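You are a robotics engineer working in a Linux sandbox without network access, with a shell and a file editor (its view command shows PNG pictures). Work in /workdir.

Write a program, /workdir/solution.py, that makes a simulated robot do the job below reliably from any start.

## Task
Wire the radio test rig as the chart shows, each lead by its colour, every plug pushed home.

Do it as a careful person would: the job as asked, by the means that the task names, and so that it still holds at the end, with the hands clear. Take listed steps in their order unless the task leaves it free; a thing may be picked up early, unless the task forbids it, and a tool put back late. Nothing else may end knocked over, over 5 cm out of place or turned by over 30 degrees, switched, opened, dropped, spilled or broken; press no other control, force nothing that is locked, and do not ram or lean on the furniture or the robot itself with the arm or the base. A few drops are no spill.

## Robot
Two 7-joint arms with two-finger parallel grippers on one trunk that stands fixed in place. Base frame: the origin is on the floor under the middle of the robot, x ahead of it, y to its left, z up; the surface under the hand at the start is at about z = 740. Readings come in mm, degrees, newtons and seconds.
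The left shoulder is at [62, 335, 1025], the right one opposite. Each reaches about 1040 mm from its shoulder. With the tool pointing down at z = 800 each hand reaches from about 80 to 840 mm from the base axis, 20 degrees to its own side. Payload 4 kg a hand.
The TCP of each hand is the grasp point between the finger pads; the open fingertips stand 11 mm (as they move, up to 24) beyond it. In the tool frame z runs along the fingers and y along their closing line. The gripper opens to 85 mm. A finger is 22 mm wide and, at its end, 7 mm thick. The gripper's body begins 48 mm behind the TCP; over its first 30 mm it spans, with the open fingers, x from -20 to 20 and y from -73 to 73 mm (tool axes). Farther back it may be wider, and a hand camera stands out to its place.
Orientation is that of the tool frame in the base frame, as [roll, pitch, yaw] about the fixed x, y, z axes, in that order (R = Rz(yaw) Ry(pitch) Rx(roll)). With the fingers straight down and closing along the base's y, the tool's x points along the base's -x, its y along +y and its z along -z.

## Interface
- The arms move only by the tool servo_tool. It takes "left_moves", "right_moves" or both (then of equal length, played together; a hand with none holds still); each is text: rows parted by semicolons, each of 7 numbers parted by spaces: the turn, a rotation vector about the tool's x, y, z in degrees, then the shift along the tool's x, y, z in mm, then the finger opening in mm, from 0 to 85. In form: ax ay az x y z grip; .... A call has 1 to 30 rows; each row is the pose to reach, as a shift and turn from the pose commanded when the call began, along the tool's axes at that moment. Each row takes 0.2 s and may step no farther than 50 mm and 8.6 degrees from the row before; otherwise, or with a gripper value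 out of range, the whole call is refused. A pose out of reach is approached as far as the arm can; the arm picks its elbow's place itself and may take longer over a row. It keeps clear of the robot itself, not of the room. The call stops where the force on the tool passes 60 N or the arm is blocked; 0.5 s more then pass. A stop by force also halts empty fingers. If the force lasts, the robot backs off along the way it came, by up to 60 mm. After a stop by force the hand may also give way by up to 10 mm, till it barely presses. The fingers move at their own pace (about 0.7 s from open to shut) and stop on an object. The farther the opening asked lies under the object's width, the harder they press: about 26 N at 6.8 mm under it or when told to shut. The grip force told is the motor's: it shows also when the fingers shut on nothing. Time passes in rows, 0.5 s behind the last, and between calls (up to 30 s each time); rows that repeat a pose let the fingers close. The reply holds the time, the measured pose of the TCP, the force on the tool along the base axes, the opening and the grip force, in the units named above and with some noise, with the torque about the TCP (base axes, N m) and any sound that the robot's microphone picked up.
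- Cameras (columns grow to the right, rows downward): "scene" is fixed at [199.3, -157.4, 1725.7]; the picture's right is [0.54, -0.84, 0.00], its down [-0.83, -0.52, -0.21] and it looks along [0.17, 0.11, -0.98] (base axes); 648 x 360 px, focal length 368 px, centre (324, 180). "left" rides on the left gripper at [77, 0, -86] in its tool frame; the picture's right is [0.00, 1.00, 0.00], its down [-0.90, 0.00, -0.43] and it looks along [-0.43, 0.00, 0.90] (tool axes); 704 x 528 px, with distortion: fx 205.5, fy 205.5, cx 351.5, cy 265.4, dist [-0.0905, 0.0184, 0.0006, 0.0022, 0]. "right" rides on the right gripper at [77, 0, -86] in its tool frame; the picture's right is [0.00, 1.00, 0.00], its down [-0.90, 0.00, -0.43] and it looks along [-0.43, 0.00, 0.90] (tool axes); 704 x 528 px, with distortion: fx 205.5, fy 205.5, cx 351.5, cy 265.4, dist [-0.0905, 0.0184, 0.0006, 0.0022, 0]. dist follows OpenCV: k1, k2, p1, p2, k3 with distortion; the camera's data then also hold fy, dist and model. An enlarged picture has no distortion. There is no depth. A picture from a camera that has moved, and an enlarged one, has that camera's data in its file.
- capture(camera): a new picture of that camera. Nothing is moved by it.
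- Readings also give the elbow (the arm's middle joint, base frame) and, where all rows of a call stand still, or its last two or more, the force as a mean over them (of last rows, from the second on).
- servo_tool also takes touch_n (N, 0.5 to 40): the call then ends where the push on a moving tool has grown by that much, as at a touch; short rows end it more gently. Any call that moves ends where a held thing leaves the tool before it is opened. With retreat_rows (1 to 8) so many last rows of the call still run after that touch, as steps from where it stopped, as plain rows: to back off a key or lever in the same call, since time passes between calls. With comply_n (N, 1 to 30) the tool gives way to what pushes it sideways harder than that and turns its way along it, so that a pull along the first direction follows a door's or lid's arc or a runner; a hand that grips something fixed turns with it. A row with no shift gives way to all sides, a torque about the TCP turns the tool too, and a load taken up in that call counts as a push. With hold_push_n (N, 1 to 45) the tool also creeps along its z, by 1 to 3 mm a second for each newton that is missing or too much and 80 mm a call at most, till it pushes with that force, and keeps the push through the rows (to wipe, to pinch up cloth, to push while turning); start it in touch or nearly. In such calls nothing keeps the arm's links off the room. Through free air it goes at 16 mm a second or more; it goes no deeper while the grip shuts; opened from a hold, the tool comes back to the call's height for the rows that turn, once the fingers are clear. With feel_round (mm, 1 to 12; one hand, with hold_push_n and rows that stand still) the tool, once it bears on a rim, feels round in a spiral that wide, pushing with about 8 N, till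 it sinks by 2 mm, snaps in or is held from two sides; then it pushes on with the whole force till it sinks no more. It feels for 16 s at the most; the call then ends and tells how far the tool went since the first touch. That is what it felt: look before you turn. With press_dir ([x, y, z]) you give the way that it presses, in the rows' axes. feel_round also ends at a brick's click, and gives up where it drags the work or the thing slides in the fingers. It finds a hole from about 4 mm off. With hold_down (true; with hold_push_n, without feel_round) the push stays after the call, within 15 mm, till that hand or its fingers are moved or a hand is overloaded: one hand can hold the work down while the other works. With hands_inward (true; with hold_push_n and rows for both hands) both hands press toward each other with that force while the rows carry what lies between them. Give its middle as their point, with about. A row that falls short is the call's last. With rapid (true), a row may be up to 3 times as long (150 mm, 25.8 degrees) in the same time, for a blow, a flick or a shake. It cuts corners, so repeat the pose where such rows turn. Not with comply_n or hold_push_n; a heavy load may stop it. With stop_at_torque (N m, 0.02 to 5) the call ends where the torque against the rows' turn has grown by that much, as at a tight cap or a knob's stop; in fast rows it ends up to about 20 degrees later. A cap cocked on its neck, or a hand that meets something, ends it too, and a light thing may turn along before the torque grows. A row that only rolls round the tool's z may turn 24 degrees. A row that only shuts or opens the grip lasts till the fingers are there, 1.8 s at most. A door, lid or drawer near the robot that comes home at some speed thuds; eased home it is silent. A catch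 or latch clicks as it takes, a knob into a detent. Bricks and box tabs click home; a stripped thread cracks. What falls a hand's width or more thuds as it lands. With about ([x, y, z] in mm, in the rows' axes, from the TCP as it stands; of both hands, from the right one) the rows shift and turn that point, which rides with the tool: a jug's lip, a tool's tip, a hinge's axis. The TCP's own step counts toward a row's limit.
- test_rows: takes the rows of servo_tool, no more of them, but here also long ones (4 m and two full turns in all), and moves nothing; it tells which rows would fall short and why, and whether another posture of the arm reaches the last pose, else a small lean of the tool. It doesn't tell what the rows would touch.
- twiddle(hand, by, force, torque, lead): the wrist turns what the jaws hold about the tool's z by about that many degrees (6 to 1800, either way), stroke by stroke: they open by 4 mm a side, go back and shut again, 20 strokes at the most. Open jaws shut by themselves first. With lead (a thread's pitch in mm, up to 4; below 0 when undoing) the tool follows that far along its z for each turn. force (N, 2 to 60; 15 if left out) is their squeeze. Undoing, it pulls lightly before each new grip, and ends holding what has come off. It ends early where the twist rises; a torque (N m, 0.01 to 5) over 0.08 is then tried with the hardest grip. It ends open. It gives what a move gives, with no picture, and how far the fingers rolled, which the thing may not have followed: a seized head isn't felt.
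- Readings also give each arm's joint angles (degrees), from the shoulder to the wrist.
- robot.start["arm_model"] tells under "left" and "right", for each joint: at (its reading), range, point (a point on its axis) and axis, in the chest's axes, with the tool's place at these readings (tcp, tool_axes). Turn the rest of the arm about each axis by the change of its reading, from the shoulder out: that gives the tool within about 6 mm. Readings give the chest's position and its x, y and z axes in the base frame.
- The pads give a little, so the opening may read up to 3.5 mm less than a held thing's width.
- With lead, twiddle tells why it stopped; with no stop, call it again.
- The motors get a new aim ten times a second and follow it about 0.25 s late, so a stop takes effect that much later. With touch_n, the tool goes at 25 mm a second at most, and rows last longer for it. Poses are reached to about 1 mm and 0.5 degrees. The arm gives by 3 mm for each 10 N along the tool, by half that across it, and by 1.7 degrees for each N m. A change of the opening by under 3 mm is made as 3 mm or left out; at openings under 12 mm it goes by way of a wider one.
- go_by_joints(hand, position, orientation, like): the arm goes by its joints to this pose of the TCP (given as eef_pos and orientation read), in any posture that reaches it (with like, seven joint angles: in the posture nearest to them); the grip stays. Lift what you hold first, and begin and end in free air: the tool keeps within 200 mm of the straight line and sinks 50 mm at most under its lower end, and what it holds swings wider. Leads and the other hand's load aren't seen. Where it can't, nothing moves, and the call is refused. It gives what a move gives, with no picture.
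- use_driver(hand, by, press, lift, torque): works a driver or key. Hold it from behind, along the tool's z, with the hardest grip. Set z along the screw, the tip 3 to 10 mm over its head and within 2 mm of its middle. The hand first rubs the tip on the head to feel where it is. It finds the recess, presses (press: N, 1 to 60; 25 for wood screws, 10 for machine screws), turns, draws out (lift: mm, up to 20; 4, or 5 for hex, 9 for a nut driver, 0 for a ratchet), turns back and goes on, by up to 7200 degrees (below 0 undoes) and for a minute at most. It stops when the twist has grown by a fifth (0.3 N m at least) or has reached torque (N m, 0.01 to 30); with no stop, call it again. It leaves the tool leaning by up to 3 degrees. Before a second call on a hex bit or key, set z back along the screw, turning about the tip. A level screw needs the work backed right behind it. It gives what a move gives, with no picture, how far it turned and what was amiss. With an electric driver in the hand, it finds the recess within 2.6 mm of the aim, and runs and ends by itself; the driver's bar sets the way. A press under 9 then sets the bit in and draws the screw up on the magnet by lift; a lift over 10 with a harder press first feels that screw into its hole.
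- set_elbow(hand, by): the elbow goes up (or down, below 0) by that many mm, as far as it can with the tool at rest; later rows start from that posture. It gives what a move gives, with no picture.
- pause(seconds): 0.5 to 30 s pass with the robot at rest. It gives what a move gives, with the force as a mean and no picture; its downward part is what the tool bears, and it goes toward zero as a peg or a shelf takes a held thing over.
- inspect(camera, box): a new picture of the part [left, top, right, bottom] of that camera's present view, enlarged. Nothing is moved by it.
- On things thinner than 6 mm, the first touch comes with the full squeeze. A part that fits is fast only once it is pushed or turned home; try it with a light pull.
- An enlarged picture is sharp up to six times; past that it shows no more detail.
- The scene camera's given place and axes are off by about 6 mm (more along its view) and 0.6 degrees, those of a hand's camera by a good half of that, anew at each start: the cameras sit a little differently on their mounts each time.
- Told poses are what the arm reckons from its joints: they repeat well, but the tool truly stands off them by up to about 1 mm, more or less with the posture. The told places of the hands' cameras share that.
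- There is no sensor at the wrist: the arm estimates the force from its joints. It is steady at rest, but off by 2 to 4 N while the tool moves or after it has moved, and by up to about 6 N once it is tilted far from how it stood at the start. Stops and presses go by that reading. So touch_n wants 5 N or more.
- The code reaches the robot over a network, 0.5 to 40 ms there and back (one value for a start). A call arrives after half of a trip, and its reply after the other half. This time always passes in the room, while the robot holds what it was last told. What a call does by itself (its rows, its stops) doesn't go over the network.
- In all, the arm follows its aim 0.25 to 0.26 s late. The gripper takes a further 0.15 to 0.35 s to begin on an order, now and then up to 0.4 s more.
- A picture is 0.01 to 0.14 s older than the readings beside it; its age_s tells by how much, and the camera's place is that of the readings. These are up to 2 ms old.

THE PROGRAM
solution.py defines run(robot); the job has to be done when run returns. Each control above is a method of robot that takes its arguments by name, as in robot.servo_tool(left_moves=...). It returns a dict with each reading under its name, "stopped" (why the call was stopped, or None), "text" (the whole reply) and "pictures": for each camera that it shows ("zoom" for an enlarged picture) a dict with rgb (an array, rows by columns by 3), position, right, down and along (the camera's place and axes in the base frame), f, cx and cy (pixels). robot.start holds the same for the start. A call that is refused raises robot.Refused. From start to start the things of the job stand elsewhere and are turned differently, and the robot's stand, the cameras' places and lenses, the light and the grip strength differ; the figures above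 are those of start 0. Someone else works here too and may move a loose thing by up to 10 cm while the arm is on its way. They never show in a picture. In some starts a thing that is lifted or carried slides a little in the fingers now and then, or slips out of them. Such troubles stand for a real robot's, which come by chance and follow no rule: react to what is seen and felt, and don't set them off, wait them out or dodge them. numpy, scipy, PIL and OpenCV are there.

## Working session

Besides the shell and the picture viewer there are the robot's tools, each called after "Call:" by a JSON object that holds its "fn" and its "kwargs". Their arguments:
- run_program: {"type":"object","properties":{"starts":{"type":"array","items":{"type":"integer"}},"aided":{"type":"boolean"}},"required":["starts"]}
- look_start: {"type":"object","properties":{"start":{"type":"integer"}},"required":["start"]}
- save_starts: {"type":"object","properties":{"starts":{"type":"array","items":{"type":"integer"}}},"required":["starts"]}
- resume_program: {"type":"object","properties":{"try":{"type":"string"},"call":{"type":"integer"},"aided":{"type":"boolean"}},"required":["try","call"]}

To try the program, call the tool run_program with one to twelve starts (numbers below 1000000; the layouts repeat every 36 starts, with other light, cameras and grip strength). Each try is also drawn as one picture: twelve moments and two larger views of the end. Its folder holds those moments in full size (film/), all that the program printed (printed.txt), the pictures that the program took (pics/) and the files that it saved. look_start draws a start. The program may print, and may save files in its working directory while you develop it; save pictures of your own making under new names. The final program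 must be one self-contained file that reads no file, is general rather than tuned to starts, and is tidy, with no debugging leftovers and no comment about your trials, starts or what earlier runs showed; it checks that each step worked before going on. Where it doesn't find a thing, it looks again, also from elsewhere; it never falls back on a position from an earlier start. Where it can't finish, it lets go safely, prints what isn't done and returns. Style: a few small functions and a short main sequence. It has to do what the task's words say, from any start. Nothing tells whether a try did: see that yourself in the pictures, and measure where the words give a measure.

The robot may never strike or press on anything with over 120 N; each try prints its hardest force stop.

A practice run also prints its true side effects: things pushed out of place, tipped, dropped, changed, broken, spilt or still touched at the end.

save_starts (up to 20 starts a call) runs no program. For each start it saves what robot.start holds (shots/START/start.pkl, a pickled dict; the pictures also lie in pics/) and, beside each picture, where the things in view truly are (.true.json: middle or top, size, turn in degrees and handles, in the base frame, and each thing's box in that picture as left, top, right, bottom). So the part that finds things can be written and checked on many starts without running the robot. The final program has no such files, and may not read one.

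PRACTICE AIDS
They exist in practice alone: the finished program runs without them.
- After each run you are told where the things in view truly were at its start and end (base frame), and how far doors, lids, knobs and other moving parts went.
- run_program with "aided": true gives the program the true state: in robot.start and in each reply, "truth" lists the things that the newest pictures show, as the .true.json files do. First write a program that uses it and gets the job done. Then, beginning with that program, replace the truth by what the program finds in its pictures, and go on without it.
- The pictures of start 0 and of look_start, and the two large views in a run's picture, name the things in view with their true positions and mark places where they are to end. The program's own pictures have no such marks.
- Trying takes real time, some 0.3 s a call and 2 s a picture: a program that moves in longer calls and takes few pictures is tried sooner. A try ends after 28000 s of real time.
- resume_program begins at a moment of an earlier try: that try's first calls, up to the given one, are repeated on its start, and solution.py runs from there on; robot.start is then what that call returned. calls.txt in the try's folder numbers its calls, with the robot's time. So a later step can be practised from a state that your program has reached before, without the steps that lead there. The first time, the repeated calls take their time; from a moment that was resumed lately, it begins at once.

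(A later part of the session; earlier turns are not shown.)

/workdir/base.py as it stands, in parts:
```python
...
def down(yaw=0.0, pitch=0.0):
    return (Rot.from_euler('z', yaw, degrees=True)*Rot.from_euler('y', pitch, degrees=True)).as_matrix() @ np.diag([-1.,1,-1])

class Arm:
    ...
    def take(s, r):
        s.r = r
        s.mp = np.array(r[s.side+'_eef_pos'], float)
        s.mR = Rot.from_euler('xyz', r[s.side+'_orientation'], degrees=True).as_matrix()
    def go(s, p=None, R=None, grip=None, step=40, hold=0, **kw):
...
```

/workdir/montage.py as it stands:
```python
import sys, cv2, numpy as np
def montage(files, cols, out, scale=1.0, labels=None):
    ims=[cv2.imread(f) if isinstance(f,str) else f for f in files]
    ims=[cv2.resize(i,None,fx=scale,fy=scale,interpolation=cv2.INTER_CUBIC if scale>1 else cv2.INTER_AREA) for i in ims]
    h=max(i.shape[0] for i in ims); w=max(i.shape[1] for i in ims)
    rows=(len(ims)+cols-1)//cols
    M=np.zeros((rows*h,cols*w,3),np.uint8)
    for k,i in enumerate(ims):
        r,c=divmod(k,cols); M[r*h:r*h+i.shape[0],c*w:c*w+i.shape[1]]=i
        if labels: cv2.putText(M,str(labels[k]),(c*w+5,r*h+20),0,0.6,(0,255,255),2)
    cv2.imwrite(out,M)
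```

```bash
cd /workdir; ls -R runs/003_start0; cat runs/003_start0/calls.txt; python3 -c "
from montage import *
import glob
f=sorted(glob.glob('runs/003_start0/pics/*.png'))[3:]
print(f)
montage(f,3,'v/a.png')
"
```

```text
runs/003_start0:
calls.txt
film
film.png
pics
printed.txt
solution.py

runs/003_start0/film:
00_0s.png
01_0s.png
02_0s.png
03_6s.png
04_6s.png
05_6s.png
06_6s.png
07_6s.png
08_6s.png
09_6s.png
10_6s.png
11_6s.png

runs/003_start0/pics:
000_left.json
000_left.png
000_right.json
000_right.png
000_scene.json
000_scene.png
003_right.json
003_right.png
006_right.json
006_right.png
007_zoom.json
007_zoom.png
008_zoom.json
008_zoom.png
009_zoom.json
009_zoom.png
010_zoom.json
010_zoom.png
011_zoom.json
011_zoom.png
1 1.9 s servo_tool
2 4.2 s servo_tool
3 4.2 s capture
4 5.9 s servo_tool
5 5.9 s capture
6 5.9 s inspect
7 6.0 s inspect
8 6.0 s inspect
9 6.0 s inspect
10 6.1 s inspect
['runs/003_start0/pics/003_right.png', 'runs/003_start0/pics/006_right.png', 'runs/003_start0/pics/007_zoom.png', 'runs/003_start0/pics/008_zoom.png', 'runs/003_start0/pics/009_zoom.png', 'runs/003_start0/pics/010_zoom.png', 'runs/003_start0/pics/011_zoom.png']
```

View /workdir/v/a.png

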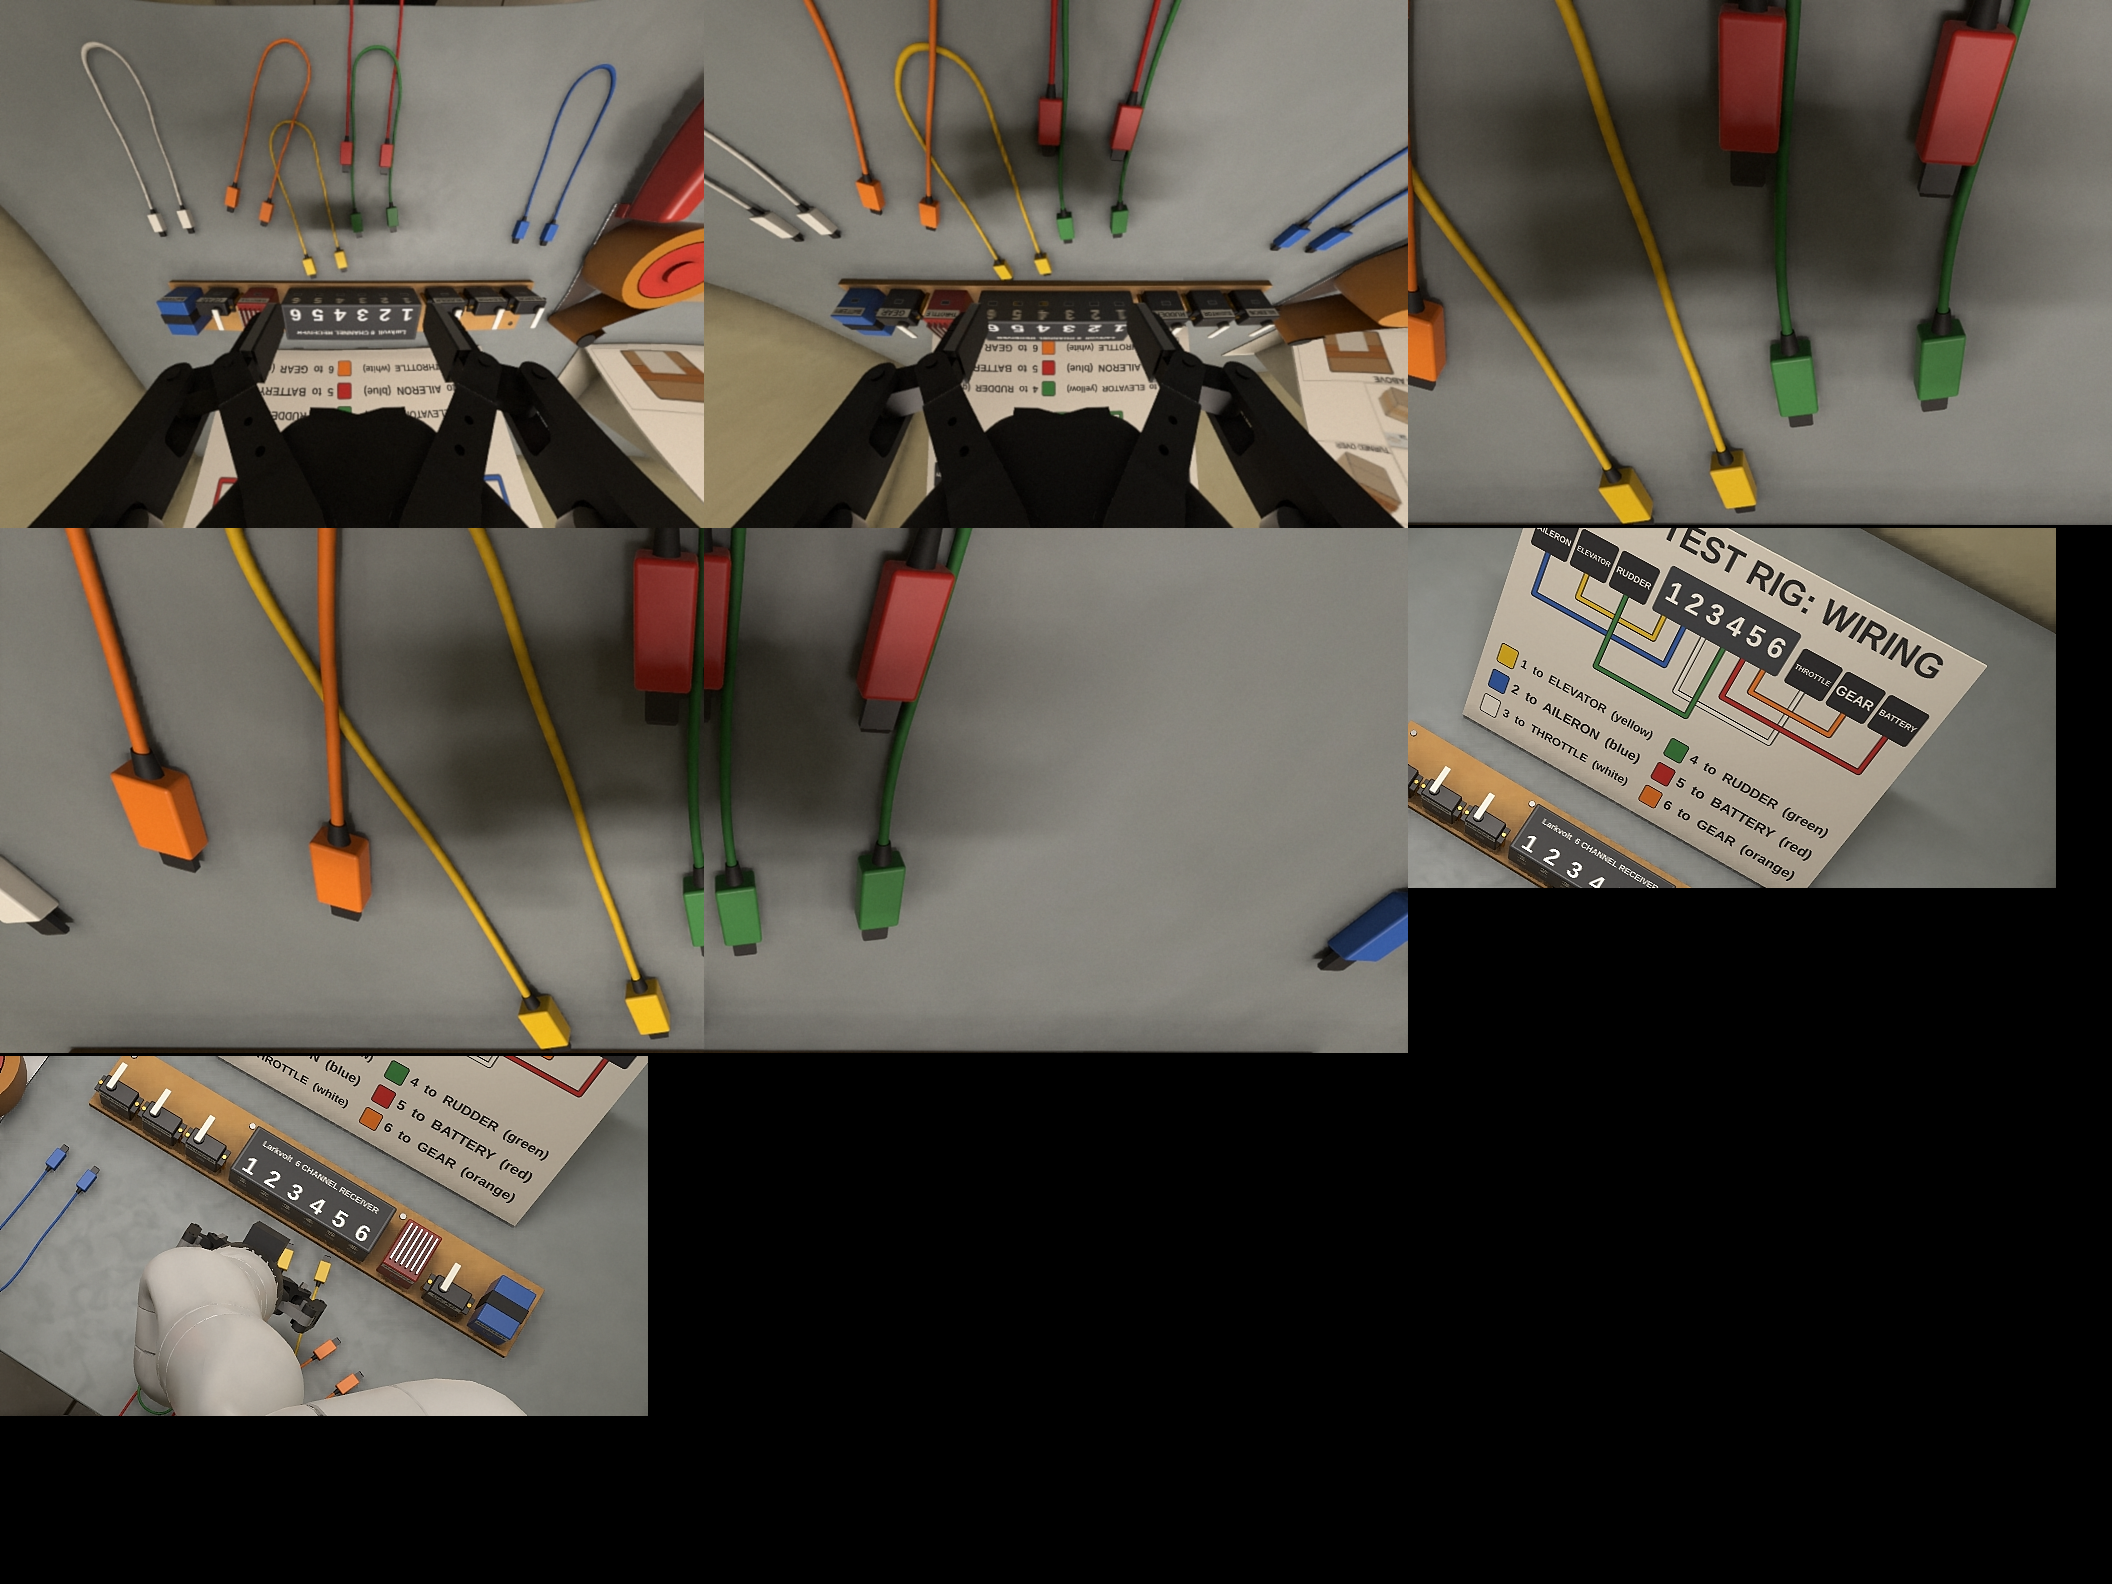

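```bash
cd /workdir; cat > geo.py <<'E'
import json, cv2, numpy as np
def load(path):
    p=json.load(open(path.replace('.png','.json')))
    for k in ('position','right','down','along','dist'):
        if k in p: p[k]=np.array(p[k],float)
    p['rgb']=cv2.imread(path)[:,:,::-1].copy()
    return p
def axes(p): return np.array([p['right'],p['down'],p['along']])
def K(p): return np.array([[p['f'],0,p['cx']],[0,p.get('fy',p['f']),p['cy']],[0,0,1]])
def ray(p,uv):
    uv=np.array(uv,float).reshape(-1,1,2)
    n=cv2.undistortPoints(uv,K(p),p.get('dist',np.zeros(5)))[:,0]
    d=np.c_[n,np.ones(len(n))]@axes(p)
    return d/np.linalg.norm(d,axis=1,keepdims=True)
def onz(p,uv,z):
    d=ray(p,uv); return p['position']+d*((z-p['position'][2])/d[:,2])[:,None]
def proj(p,X):
    X=np.array(X,float); c=(X-p['position'])@axes(p).T
    x,y=c[...,0]/c[...,2],c[...,1]/c[...,2]
    if 'dist' in p:
        k1,k2,p1,p2,k3=p['dist']; r2=x*x+y*y; f=1+k1*r2+k2*r2*r2+k3*r2**3
        x,y=x*f+2*p1*x*y+p2*(r2+2*x*x), y*f+p1*(r2+2*y*y)+2*p2*x*y
    return np.stack([x*p['f']+p['cx'],y*p.get('fy',p['f'])+p['cy']],-1)
def tri(ps,uvs):
    A=np.zeros((3,3));b=np.zeros(3)
    for p,uv in zip(ps,uvs):
        d=ray(p,uv)[0];M=np.eye(3)-np.outer(d,d);A+=M;b+=M@p['position']
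    return np.linalg.solve(A,b)
E
python3 -c "
from geo import *
p=load('runs/003_start0/pics/003_right.png')
print(onz(p,[[170,282],[532,280]],740))
p=load('runs/003_start0/pics/006_right.png')
print(onz(p,[[840-704,280],[1271-704,282]],740))
"
cat base.py > solution.py; cat >> solution.py <<'E'

def proj(p,X):
    X=np.array(X,float); c=(X-p['position'])@np.array([p['right'],p['down'],p['along']]).T
    x,y=c[...,0]/c[...,2],c[...,1]/c[...,2]
    if 'dist' in p:
        k1,k2,p1,p2,k3=p['dist']; r2=x*x+y*y; f=1+k1*r2+k2*r2*r2+k3*r2**3
        x,y=x*f+2*p1*x*y+p2*(r2+2*x*x), y*f+p1*(r2+2*y*y)+2*p2*x*y
    return np.stack([x*p['f']+p['cx'],y*p.get('fy',p['f'])+p['cy']],-1)

def run(robot):
    R = Arm(robot,'right'); L = Arm(robot,'left')
    L.go([400,400,1050])
    r=R.go([450,-100,900])
    for y in (-270,-210,-130,-70,0,70):
        r=R.go([485,y,785], down(0,0), hold=2)
        p=robot.capture(camera='right')['pictures']['right']
        u,v=proj(p,[520,y,760])
        r=robot.inspect(camera='right', box=[int(u-70),int(v-52),int(u+70),int(v+52)]); print(r['text'])
    for y in (70,0,-70,-130,-210,-270):
        r=R.go([485,y,775], down(0,-30), hold=2)
        p=robot.capture(camera='right')['pictures']['right']
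        u,v=proj(p,[520,y,760])
        r=robot.inspect(camera='right', box=[int(u-58),int(v-44),int(u+58),int(v+44)]); print(r['text'])
E
```

```text
[[ 515.45426205 -369.23018214  740.        ]
 [ 512.82966032  163.3338095   740.        ]]
[[ 517.19391647 -372.43664276  740.        ]
 [ 518.18024228  169.25603774  740.        ]]
```

Call:
{"fn": "run_program", "kwargs": {"starts": [0]}}

```text
start 0: the program ran to its end; ended at 25 s after 38 calls; force stops 0; side effects: none; picture: runs/004_start0/film.png
truly, at the start (base frame, mm): yellow lead middle [389.0, -154.0, 742.0]; yellow plug middle [479.0, -112.0, 744.0], turned -77.0 degrees; yellow plug middle [489.0, -153.0, 744.0], turned -77.0 degrees; blue lead middle [341.0, 141.0, 742.0]; blue plug middle [440.0, 156.0, 744.0], turned -94.0 degrees; blue plug middle [438.0, 114.0, 744.0], turned -94.0 degrees; white lead middle [328.0, -333.0, 742.0]; white plug middle [424.0, -304.0, 744.0], turned -85.0 degrees; white plug middle [428.0, -346.0, 744.0], turned -85.0 degrees; green lead middle [331.0, -77.0, 742.0]; green plug middle [425.0, -51.0, 744.0], turned -80.0 degrees; green plug middle [432.0, -93.0, 744.0], turned -80.0 degrees; red lead middle [261.0, -80.0, 742.0]; red plug middle [360.0, -64.0, 744.0], turned -93.0 degrees; red plug middle [358.0, -106.0, 744.0], turned -93.0 degrees; orange lead middle [319.0, -182.0, 743.0]
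truly, at the end (base frame, mm): yellow lead middle [389.0, -154.0, 742.0]; yellow plug middle [479.0, -112.0, 744.0], turned -77.0 degrees; yellow plug middle [489.0, -153.0, 744.0], turned -77.0 degrees; blue lead middle [341.0, 141.0, 742.0]; blue plug middle [440.0, 156.0, 744.0], turned -94.0 degrees; blue plug middle [438.0, 114.0, 744.0], turned -94.0 degrees; white lead middle [328.0, -333.0, 742.0]; white plug middle [424.0, -304.0, 744.0], turned -85.0 degrees; white plug middle [428.0, -346.0, 744.0], turned -85.0 degrees; green lead middle [331.0, -77.0, 742.0]; green plug middle [425.0, -51.0, 744.0], turned -80.0 degrees; green plug middle [432.0, -93.0, 744.0], turned -80.0 degrees; red lead middle [261.0, -80.0, 742.0]; red plug middle [360.0, -64.0, 744.0], turned -93.0 degrees; red plug middle [358.0, -106.0, 744.0], turned -93.0 degrees; orange lead middle [319.0, -182.0, 743.0]
4.78 times; it has an f, cx and cy of its own
4.79 times; it has an f, cx and cy of its own
4.79 times; it has an f, cx and cy of its own
4.79 times; it has an f, cx and cy of its own
4.79 times; it has an f, cx and cy of its own
4.78 times; it has an f, cx and cy of its own
5.77 times; it has an f, cx and cy of its own
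5.77 times; it has an f, cx and cy of its own
5.77 times; it has an f, cx and cy of its own
5.77 times; it has an f, cx and cy of its own
5.77 times; it has an f, cx and cy of its own
5.77 times; it has an f, cx and cy of its own
```

```bash
cd /workdir; python3 -c "
from montage import *
import glob
f=sorted(glob.glob('runs/004_start0/pics/*zoom.png'))
ims=[cv2.rotate(cv2.imread(x),cv2.ROTATE_180) for x in f]
ims=[(255*(i/255.)**0.6).astype('uint8') for i in ims]
montage(ims[:6][::-1],3,'v/a.png');montage(ims[6:],3,'v/b.png')
"
```

```text
(no output)
```

View /workdir/v/a.png

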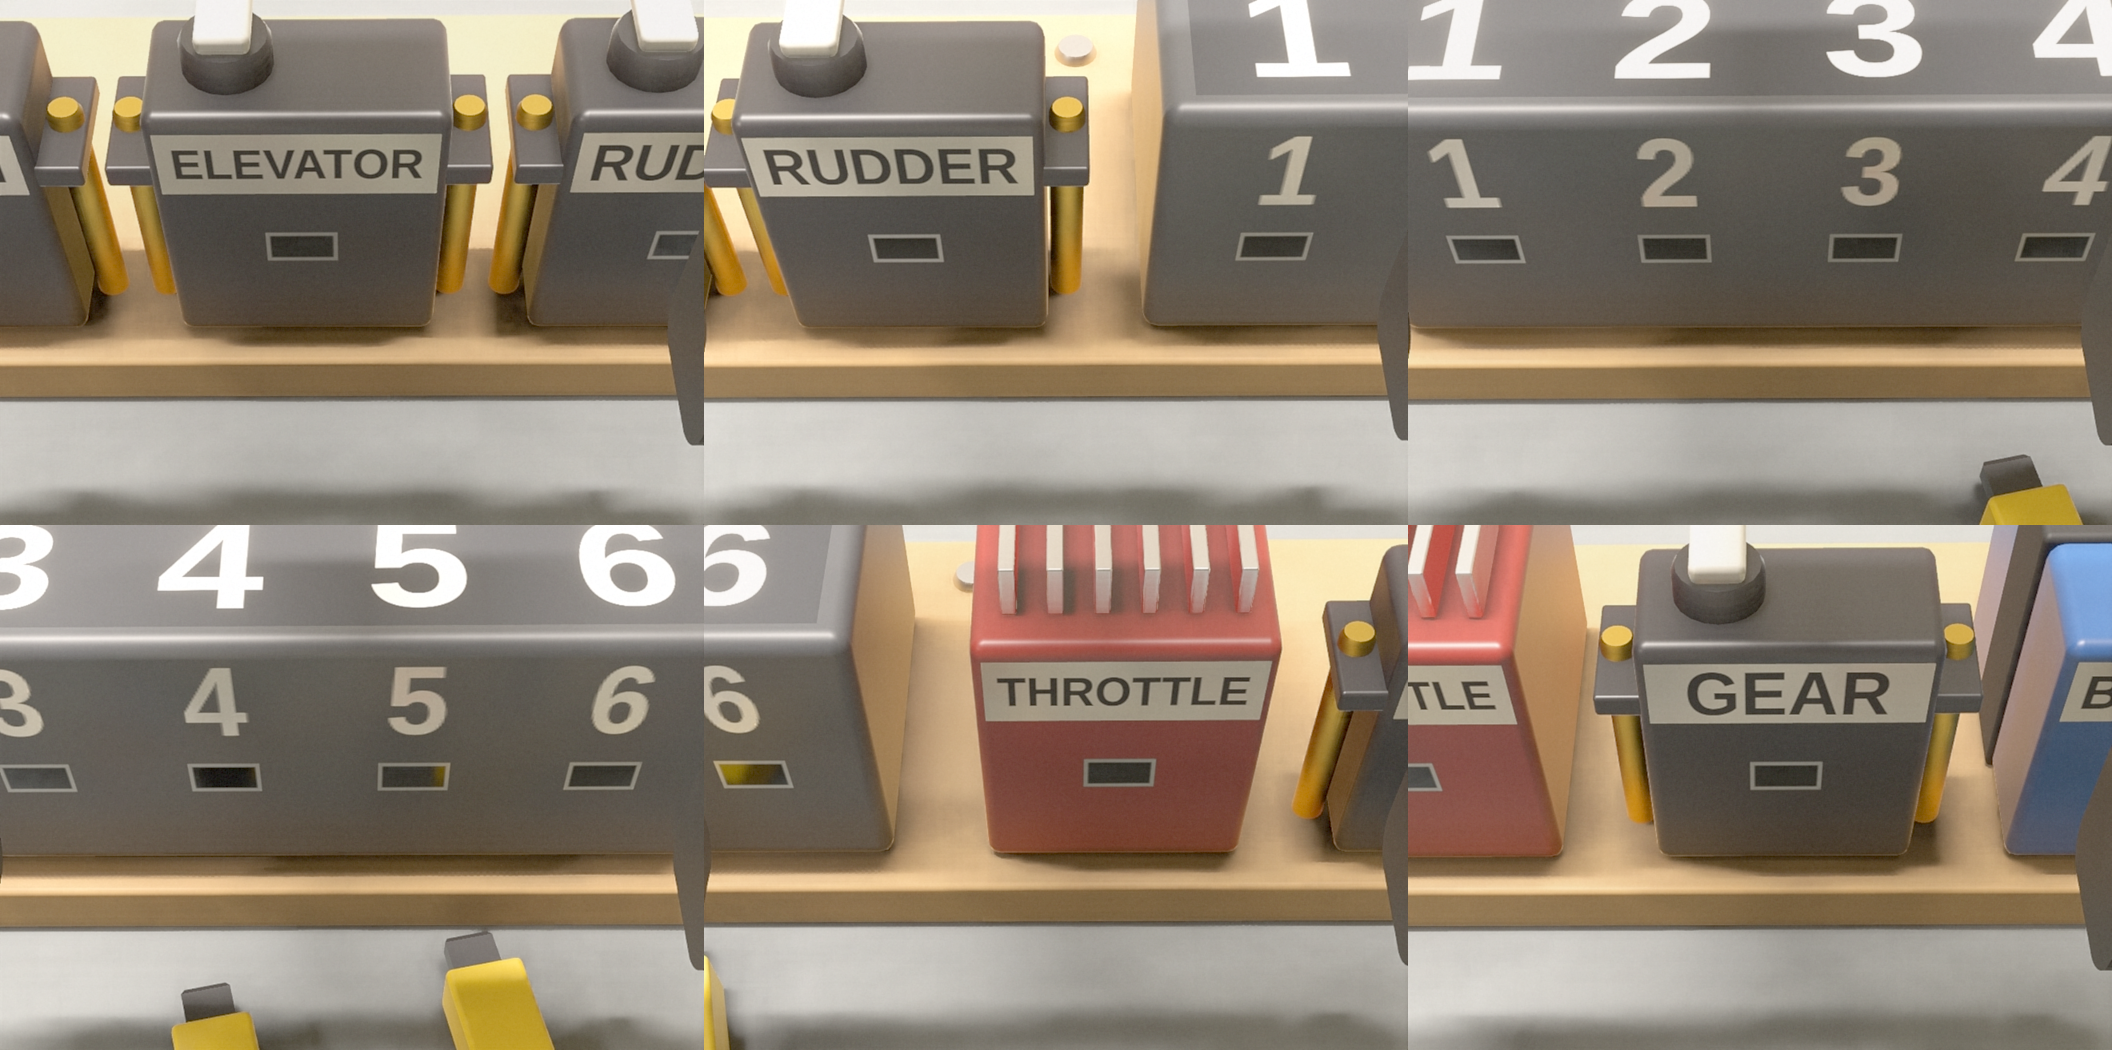

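View /workdir/v/b.png

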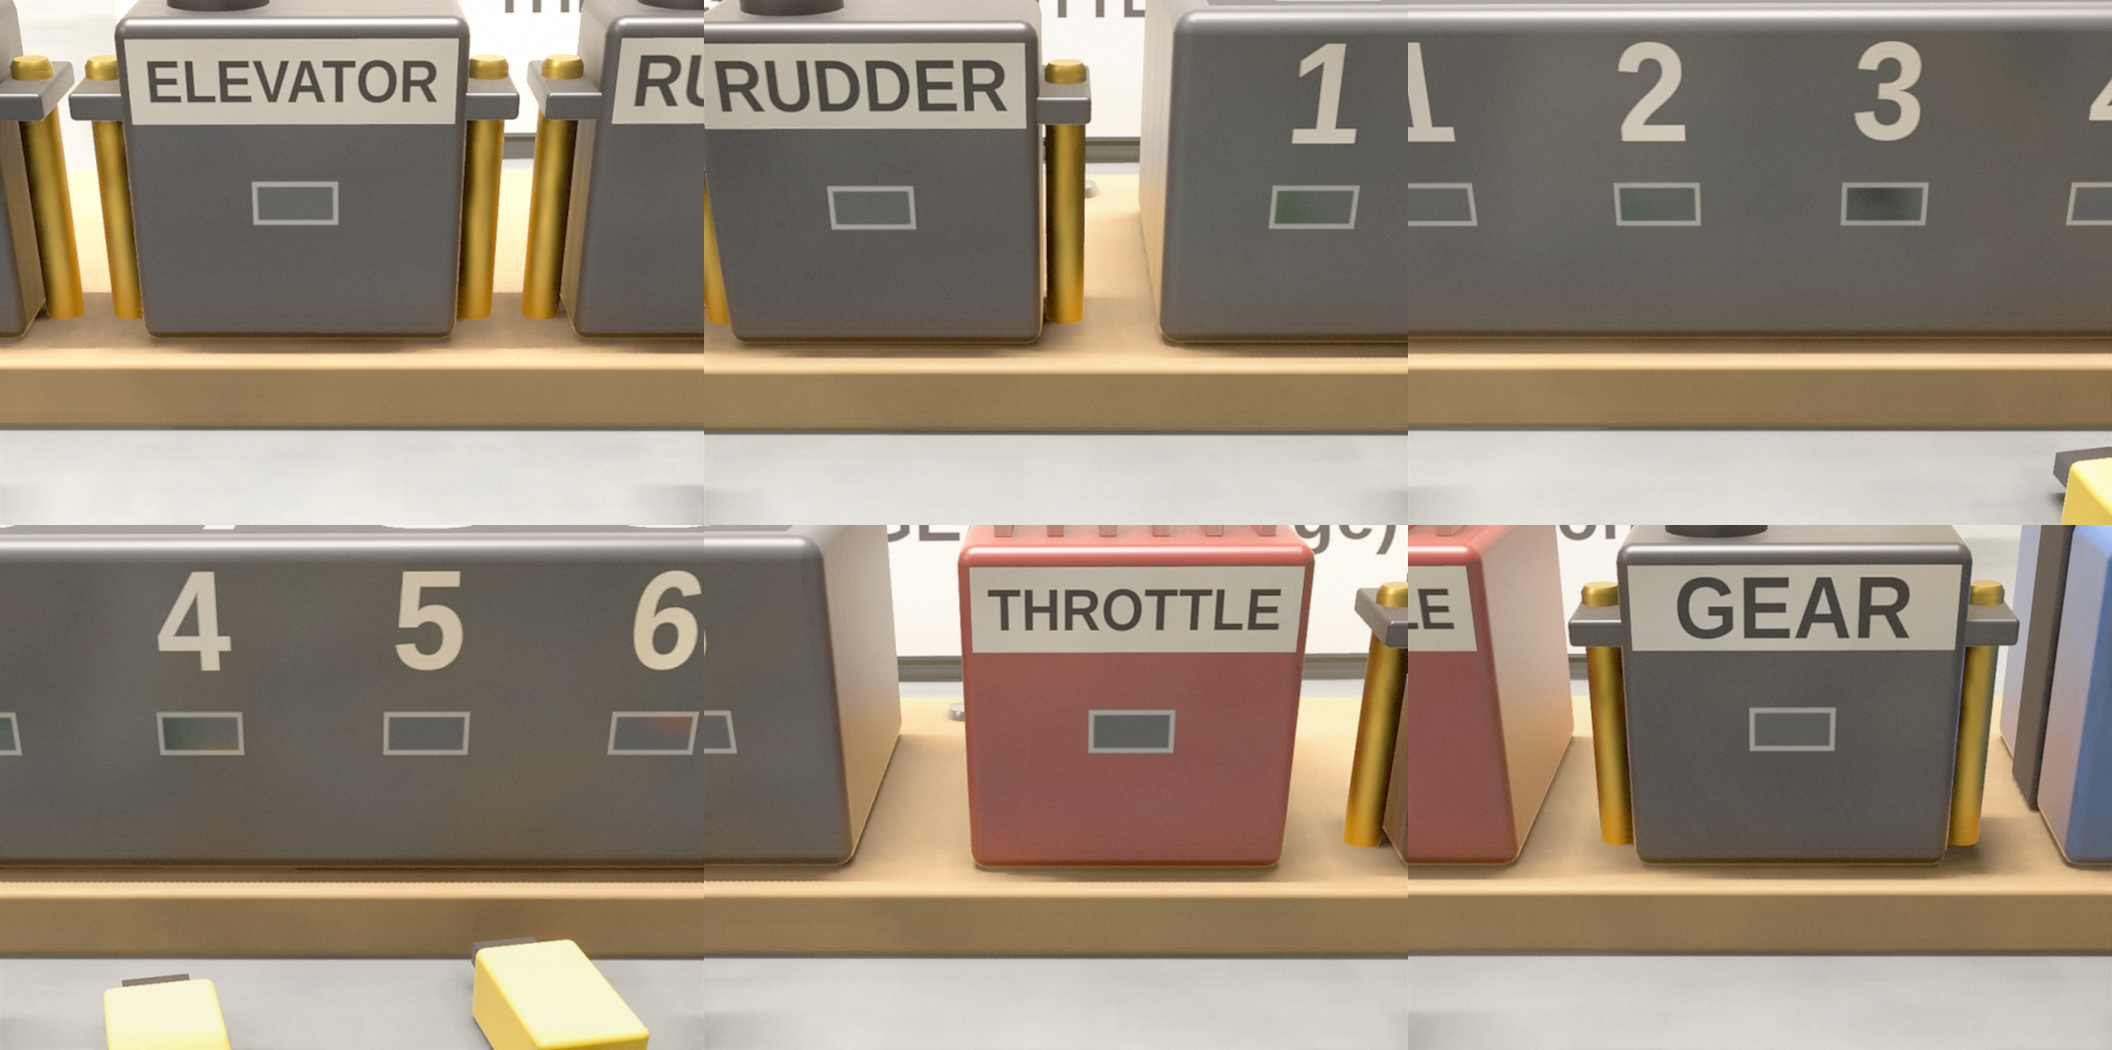

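```bash
cd /workdir; cat > m1.py <<'E'
from geo import *
import glob
np.set_printoptions(precision=2,suppress=True)
f=sorted(glob.glob('runs/004_start0/pics/*zoom.png'))
A=[load(x) for x in f[:6][::-1]]; B=[load(x) for x in f[6:]]
def un(k,u,v):
    r,c=divmod(k,3); return [703-(u-704*c),524-(v-525*r)]
pts={'elev':(0,(302,246),(295,203)),'rud':(1,(906,248),(872,208)),'1':(1,(1274,246),(1314,207)),'2':(2,(1675,248),(1657,204)),'3':(2,(1865,247),(1884,204)),
'4':(3,(225,777),(201,733)),'5':(3,(413,777),(426,733)),'6':(3,(602,776),(653,733)),'thr':(4,(1120,773),(1131,731)),'gear':(5,(1786,775),(1792,729)),
'elevTL':(0,(265,232),(251,181)),'elevBR':(0,(337,261),(338,226)),'labTL':(0,(152,137),(125,39)),'labBR':(0,(437,193),(456,124)),'top':(0,(300,115),(295,15)),'bot':(0,(305,326),(300,340)),
'boardtop':(0,(305,364),(300,368)),'boardbot':(0,(305,397),(300,427))}
for n,(k,a,b) in pts.items():
    X=tri([A[k],B[k]],[un(k,*a),un(k,*b)]); print(n,X, proj(A[k],X)-un(k,*a))
E
python3 m1.py; cat runs/004_start0/pics/*zoom.json | head -c 600
```

```text
elev [514.98  75.97 768.91] [-0.35  0.01]
rud [514.89  20.77 768.82] [ 0.49 -0.03]
1 [514.99 -30.94 768.93] [-0.2  0. ]
2 [514.46 -58.61 769.04] [ 0.34 -0.12]
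3 [514.59 -85.15 769.02] [ 0.22 -0.09]
4 [ 514.42 -112.82  769.03] [-0.31 -0.08]
5 [ 514.25 -139.21  769.1 ] [-0.43 -0.12]
6 [ 514.36 -165.78  769.09] [-0.79 -0.18]
thr [ 514.18 -219.21  769.27] [-0.08  0.  ]
gear [ 514.27 -274.21  769.05] [ 0.63 -0.  ]
elevTL [514.91  80.99 771.46] [-0.19  0.01]
elevBR [514.9   71.   766.22] [-0.86  0.01]
labTL [514.45  93.92 786.73] [0.28 0.  ]
labBR [515.04  57.68 777.78] [-1.29 -0.03]
top [515.44  75.5  788.96] [-0.1   0.01]
bot [516.78  75.99 751.06] [-1.6   0.02]
boardtop [509.78  75.85 750.36] [-2.04  0.03]
boardbot [509.87  76.07 742.27] [-2.31  0.03]
{"position": [407.6, -269.1, 870.5], "right": [0.0013, 1.0, 0.0003], "down": [0.9032, -0.0013, 0.4293], "along": [0.4293, -0.0002, -0.9032], "f": 982.6, "cx": 361.4, "cy": -103.5, "age_s": 0.053}{"position": [407.6, -210.0, 871.2], "right": [0.0025, 1.0, 0.0006], "down": [0.9031, -0.0025, 0.4294], "along": [0.4294, -0.0005, -0.9031], "f": 984.3, "cx": 351.2, "cy": -99.0, "age_s": 0.031}{"position": [407.5, -129.7, 871.0], "right": [0.0025, 1.0, 0.001], "down": [0.903, -0.0026, 0.4296], "along": [0.4296, -0.0003, -0.9031], "f": 983.4, "cx": 356.2, "cy": -103.6, "age_s": 0.042}{"position": [407.
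```

```bash
cd /workdir; cat >> base.py <<'E'

def proj(p,X):
    X=np.array(X,float); c=(X-p['position'])@np.array([p['right'],p['down'],p['along']]).T
    x,y=c[...,0]/c[...,2],c[...,1]/c[...,2]
    if 'dist' in p:
        k1,k2,p1,p2,k3=p['dist']; r2=x*x+y*y; f=1+k1*r2+k2*r2*r2+k3*r2**3
        x,y=x*f+2*p1*x*y+p2*(r2+2*x*x), y*f+p1*(r2+2*y*y)+2*p2*x*y
    return np.stack([x*p['f']+p['cx'],y*p.get('fy',p['f'])+p['cy']],-1)

def zoom(A, X, half=56):
    p=dict(A.robot.start['pictures'][A.side]) if not hasattr(A,'cam') else A.cam
    A.cam=p
    q=dict(p); q['position']=A.mp+A.mR@[77,0,-86]; q['right']=A.mR@[0,1,0]; q['down']=A.mR@[-.9033,0,-.429]; q['along']=A.mR@[-.429,0,.9033]
    u,v=proj(q,X)
    r=A.robot.inspect(camera=A.side, box=[int(u-half),int(v-half*.75),int(u+half),int(v+half*.75)])
    return r['pictures']['zoom']

def st(A,tag=''):
    r=A.r; s=A.side
    print(tag, r['time_s'], r[s+'_eef_pos'], r[s+'_orientation'], 'F',r[s+'_wrist_force'],'g',r[s+'_grip_width'],r[s+'_gripper_force'],r['stopped'], [l for l in r['text'].split('\n') if not l.startswith(('left','right','chest','time'))])
E
cat base.py > solution.py; cat >> solution.py <<'E'

def run(robot):
    R = Arm(robot,'right'); L = Arm(robot,'left')
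    L.go([400,400,1050])
    R.go([450,-250,900],grip=60)
    S=np.array([514,-219,767.])
    for yaw,pitch,dist in [(0,0,130),(0,-25,130),(30,-15,130),(-30,-15,130),(0,-15,200),(0,-15,110)]:
        M=down(yaw,pitch)
        R.go(S-M@(np.array([77,0,-86])+dist*np.array([-.6,0,.8]))+[-5,0,15] , M, hold=2); st(R,'cal')
        zoom(R,S,90)
    R.go([440,-260,800],down(0,0),grip=12)
    R.go([440,-260,772])
    R.go([440,-260,755],step=1,touch_n=6); st(R,'touch')
    R.take(robot.pause(seconds=1)); st(R)
    R.go([440,-260,800],grip=26); st(R)
    M=down(5,-15); d=np.array([np.cos(np.radians(5)),np.sin(np.radians(5)),0])
    c=np.array([424,-304,744.5])-4*d
    R.go(c+[0,0,40]-M@[0,0,24],M); st(R)
    zoom(R,c)
    R.go(c+[0,0,1]-M@[0,0,24],M,step=10); st(R)
    zoom(R,c)
    R.go(grip=0); st(R,'closed')
    zoom(R,c)
    R.go(R.p+[0,0,25],step=10); st(R,'lifted')
    zoom(R,c+[0,0,25]); robot.capture(camera='right')
    P=S-[35,0,0]
    M=down(0,-15)
    R.go(P+[0,0,1]-M@[0,0,24],M,step=15); st(R,'front')
    zoom(R,P+[15,0,0]); robot.capture(camera='right')
    robot.capture(camera='scene')
E
```

```text
(no output)
```

Call:
{"fn": "run_program", "kwargs": {"starts": [0], "aided": true}}

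```text
start 0: the program ran to its end; ended at 32 s after 32 calls; force stops 0; side effects: white lead a is still touched; picture: runs/005_start0/film.png
truly, at the start (base frame, mm): yellow lead middle [389.0, -154.0, 742.0]; yellow plug middle [479.0, -112.0, 744.0], turned -77.0 degrees; yellow plug middle [489.0, -153.0, 744.0], turned -77.0 degrees; blue lead middle [341.0, 141.0, 742.0]; blue plug middle [440.0, 156.0, 744.0], turned -94.0 degrees; blue plug middle [438.0, 114.0, 744.0], turned -94.0 degrees; white lead middle [328.0, -333.0, 742.0]; white plug middle [424.0, -304.0, 744.0], turned -85.0 degrees; white plug middle [428.0, -346.0, 744.0], turned -85.0 degrees; green lead middle [331.0, -77.0, 742.0]; green plug middle [425.0, -51.0, 744.0], turned -80.0 degrees; green plug middle [432.0, -93.0, 744.0], turned -80.0 degrees; red lead middle [261.0, -80.0, 742.0]; red plug middle [360.0, -64.0, 744.0], turned -93.0 degrees; red plug middle [358.0, -106.0, 744.0], turned -93.0 degrees; orange lead middle [319.0, -182.0, 743.0]
truly, at the end (base frame, mm): yellow lead middle [389.0, -154.0, 742.0]; yellow plug middle [479.0, -112.0, 744.0], turned -77.0 degrees; yellow plug middle [489.0, -153.0, 744.0], turned -77.0 degrees; blue lead middle [341.0, 141.0, 742.0]; blue plug middle [440.0, 156.0, 744.0], turned -94.0 degrees; blue plug middle [438.0, 114.0, 744.0], turned -94.0 degrees; white lead middle [368.0, -258.0, 747.0]; white plug middle [483.0, -218.0, 767.0], turned -90.0 degrees; white plug middle [431.0, -347.0, 744.0], turned -110.0 degrees; green lead middle [331.0, -77.0, 742.0]; green plug middle [425.0, -51.0, 744.0], turned -80.0 degrees; green plug middle [432.0, -93.0, 744.0], turned -80.0 degrees; red lead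 middle [261.0, -80.0, 742.0]; red plug middle [360.0, -64.0, 744.0], turned -93.0 degrees; red plug middle [358.0, -106.0, 744.0], turned -93.0 degrees; orange lead middle [319.0, -182.0, 743.0]
cal 6.4 [504.5, -219.3, 800.8] [180.0, -0.4, 179.9] F [-6.0, -2.0, 5.3] g 60.4 0.2 None []
cal 9.1 [498.3, -220.0, 796.9] [-179.9, 24.7, 179.8] F [-4.1, -0.7, 1.3] g 60.0 0.0 None []
cal 10.8 [503.1, -223.7, 800.9] [-179.6, 15.1, -150.1] F [-3.3, -1.0, 4.6] g 61.2 0.8 None []
cal 13.4 [488.4, -205.6, 797.6] [-180.0, 13.2, 152.2] F [-22.4, 14.5, 2.6] g 61.9 2.1 None []
cal 15.2 [447.9, -219.1, 842.4] [180.0, 15.3, 179.9] F [0.4, 0.4, 1.0] g 60.4 0.1 None []
cal 17.2 [503.2, -212.1, 786.6] [178.8, 13.3, -178.3] F [-26.3, 4.6, 5.3] g 61.6 1.7 None []
touch 21.8 [440.2, -260.0, 765.3] [180.0, 3.4, 179.9] F [0.0, 0.1, 0.9] g 12.0 0.1 stopped in row 11 (right hand): the force on the tool changed by as much as was asked; the commanded pose now lies on the row's line, as far along as the tool got ["stopped in row 11 (right hand): the force on the tool changed by as much as was asked; the commanded pose now lies on the row's line, as far along as the tool got"]
 23.3 [440.2, -259.9, 765.3] [180.0, 3.4, 179.8] F [0.3, 0.2, 0.4] g 12.0 0.0 None []
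 24.5 [439.8, -259.9, 800.0] [180.0, 3.4, 179.9] F [-0.1, -0.2, 0.4] g 26.0 0.2 None []
 25.8 [413.6, -305.2, 807.6] [179.8, 15.3, -175.0] F [1.4, 1.7, 0.3] g 26.0 0.1 None []
 27.1 [413.5, -304.8, 768.4] [179.9, 15.0, -175.1] F [0.3, 2.0, 1.2] g 26.0 0.1 None []
closed 28.5 [413.5, -305.0, 768.4] [179.9, 15.0, -175.1] F [0.4, 1.8, 1.8] g 12.0 26.4 None []
lifted 29.8 [413.4, -304.7, 794.0] [179.8, 15.0, -175.1] F [1.1, 0.5, 0.0] g 12.0 25.6 None []
front 31.8 [472.6, -218.6, 790.6] [180.0, 15.1, -179.9] F [0.2, 0.5, 0.1] g 12.0 26.1 None []
```

```bash
cd /workdir; cat > show.py <<'E'
from montage import *
import glob,sys
def show(run,sel=None,cols=3,out='v/a.png',scale=1.0,pat='*',gamma=0.7):
    f=sorted(glob.glob(glob.glob(f'runs/{run}*')[0]+f'/pics/{pat}.png'))
    f=[x for x in f if '/000_' not in x]
    if sel is not None: f=f[sel] if isinstance(sel,slice) else [f[i] for i in sel]
    ims=[]
    for x in f:
        i=cv2.imread(x)
        if i.shape[0]>400: i=cv2.rotate(i,cv2.ROTATE_180)
        ims.append((255*(i/255.)**gamma).astype('uint8'))
    montage(ims,cols,out,scale,labels=[x.split('/')[-1][:-4] for x in f])
E
python3 -c "
from show import *
show('005',slice(6,None))
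"
```

```text
(no output)
```

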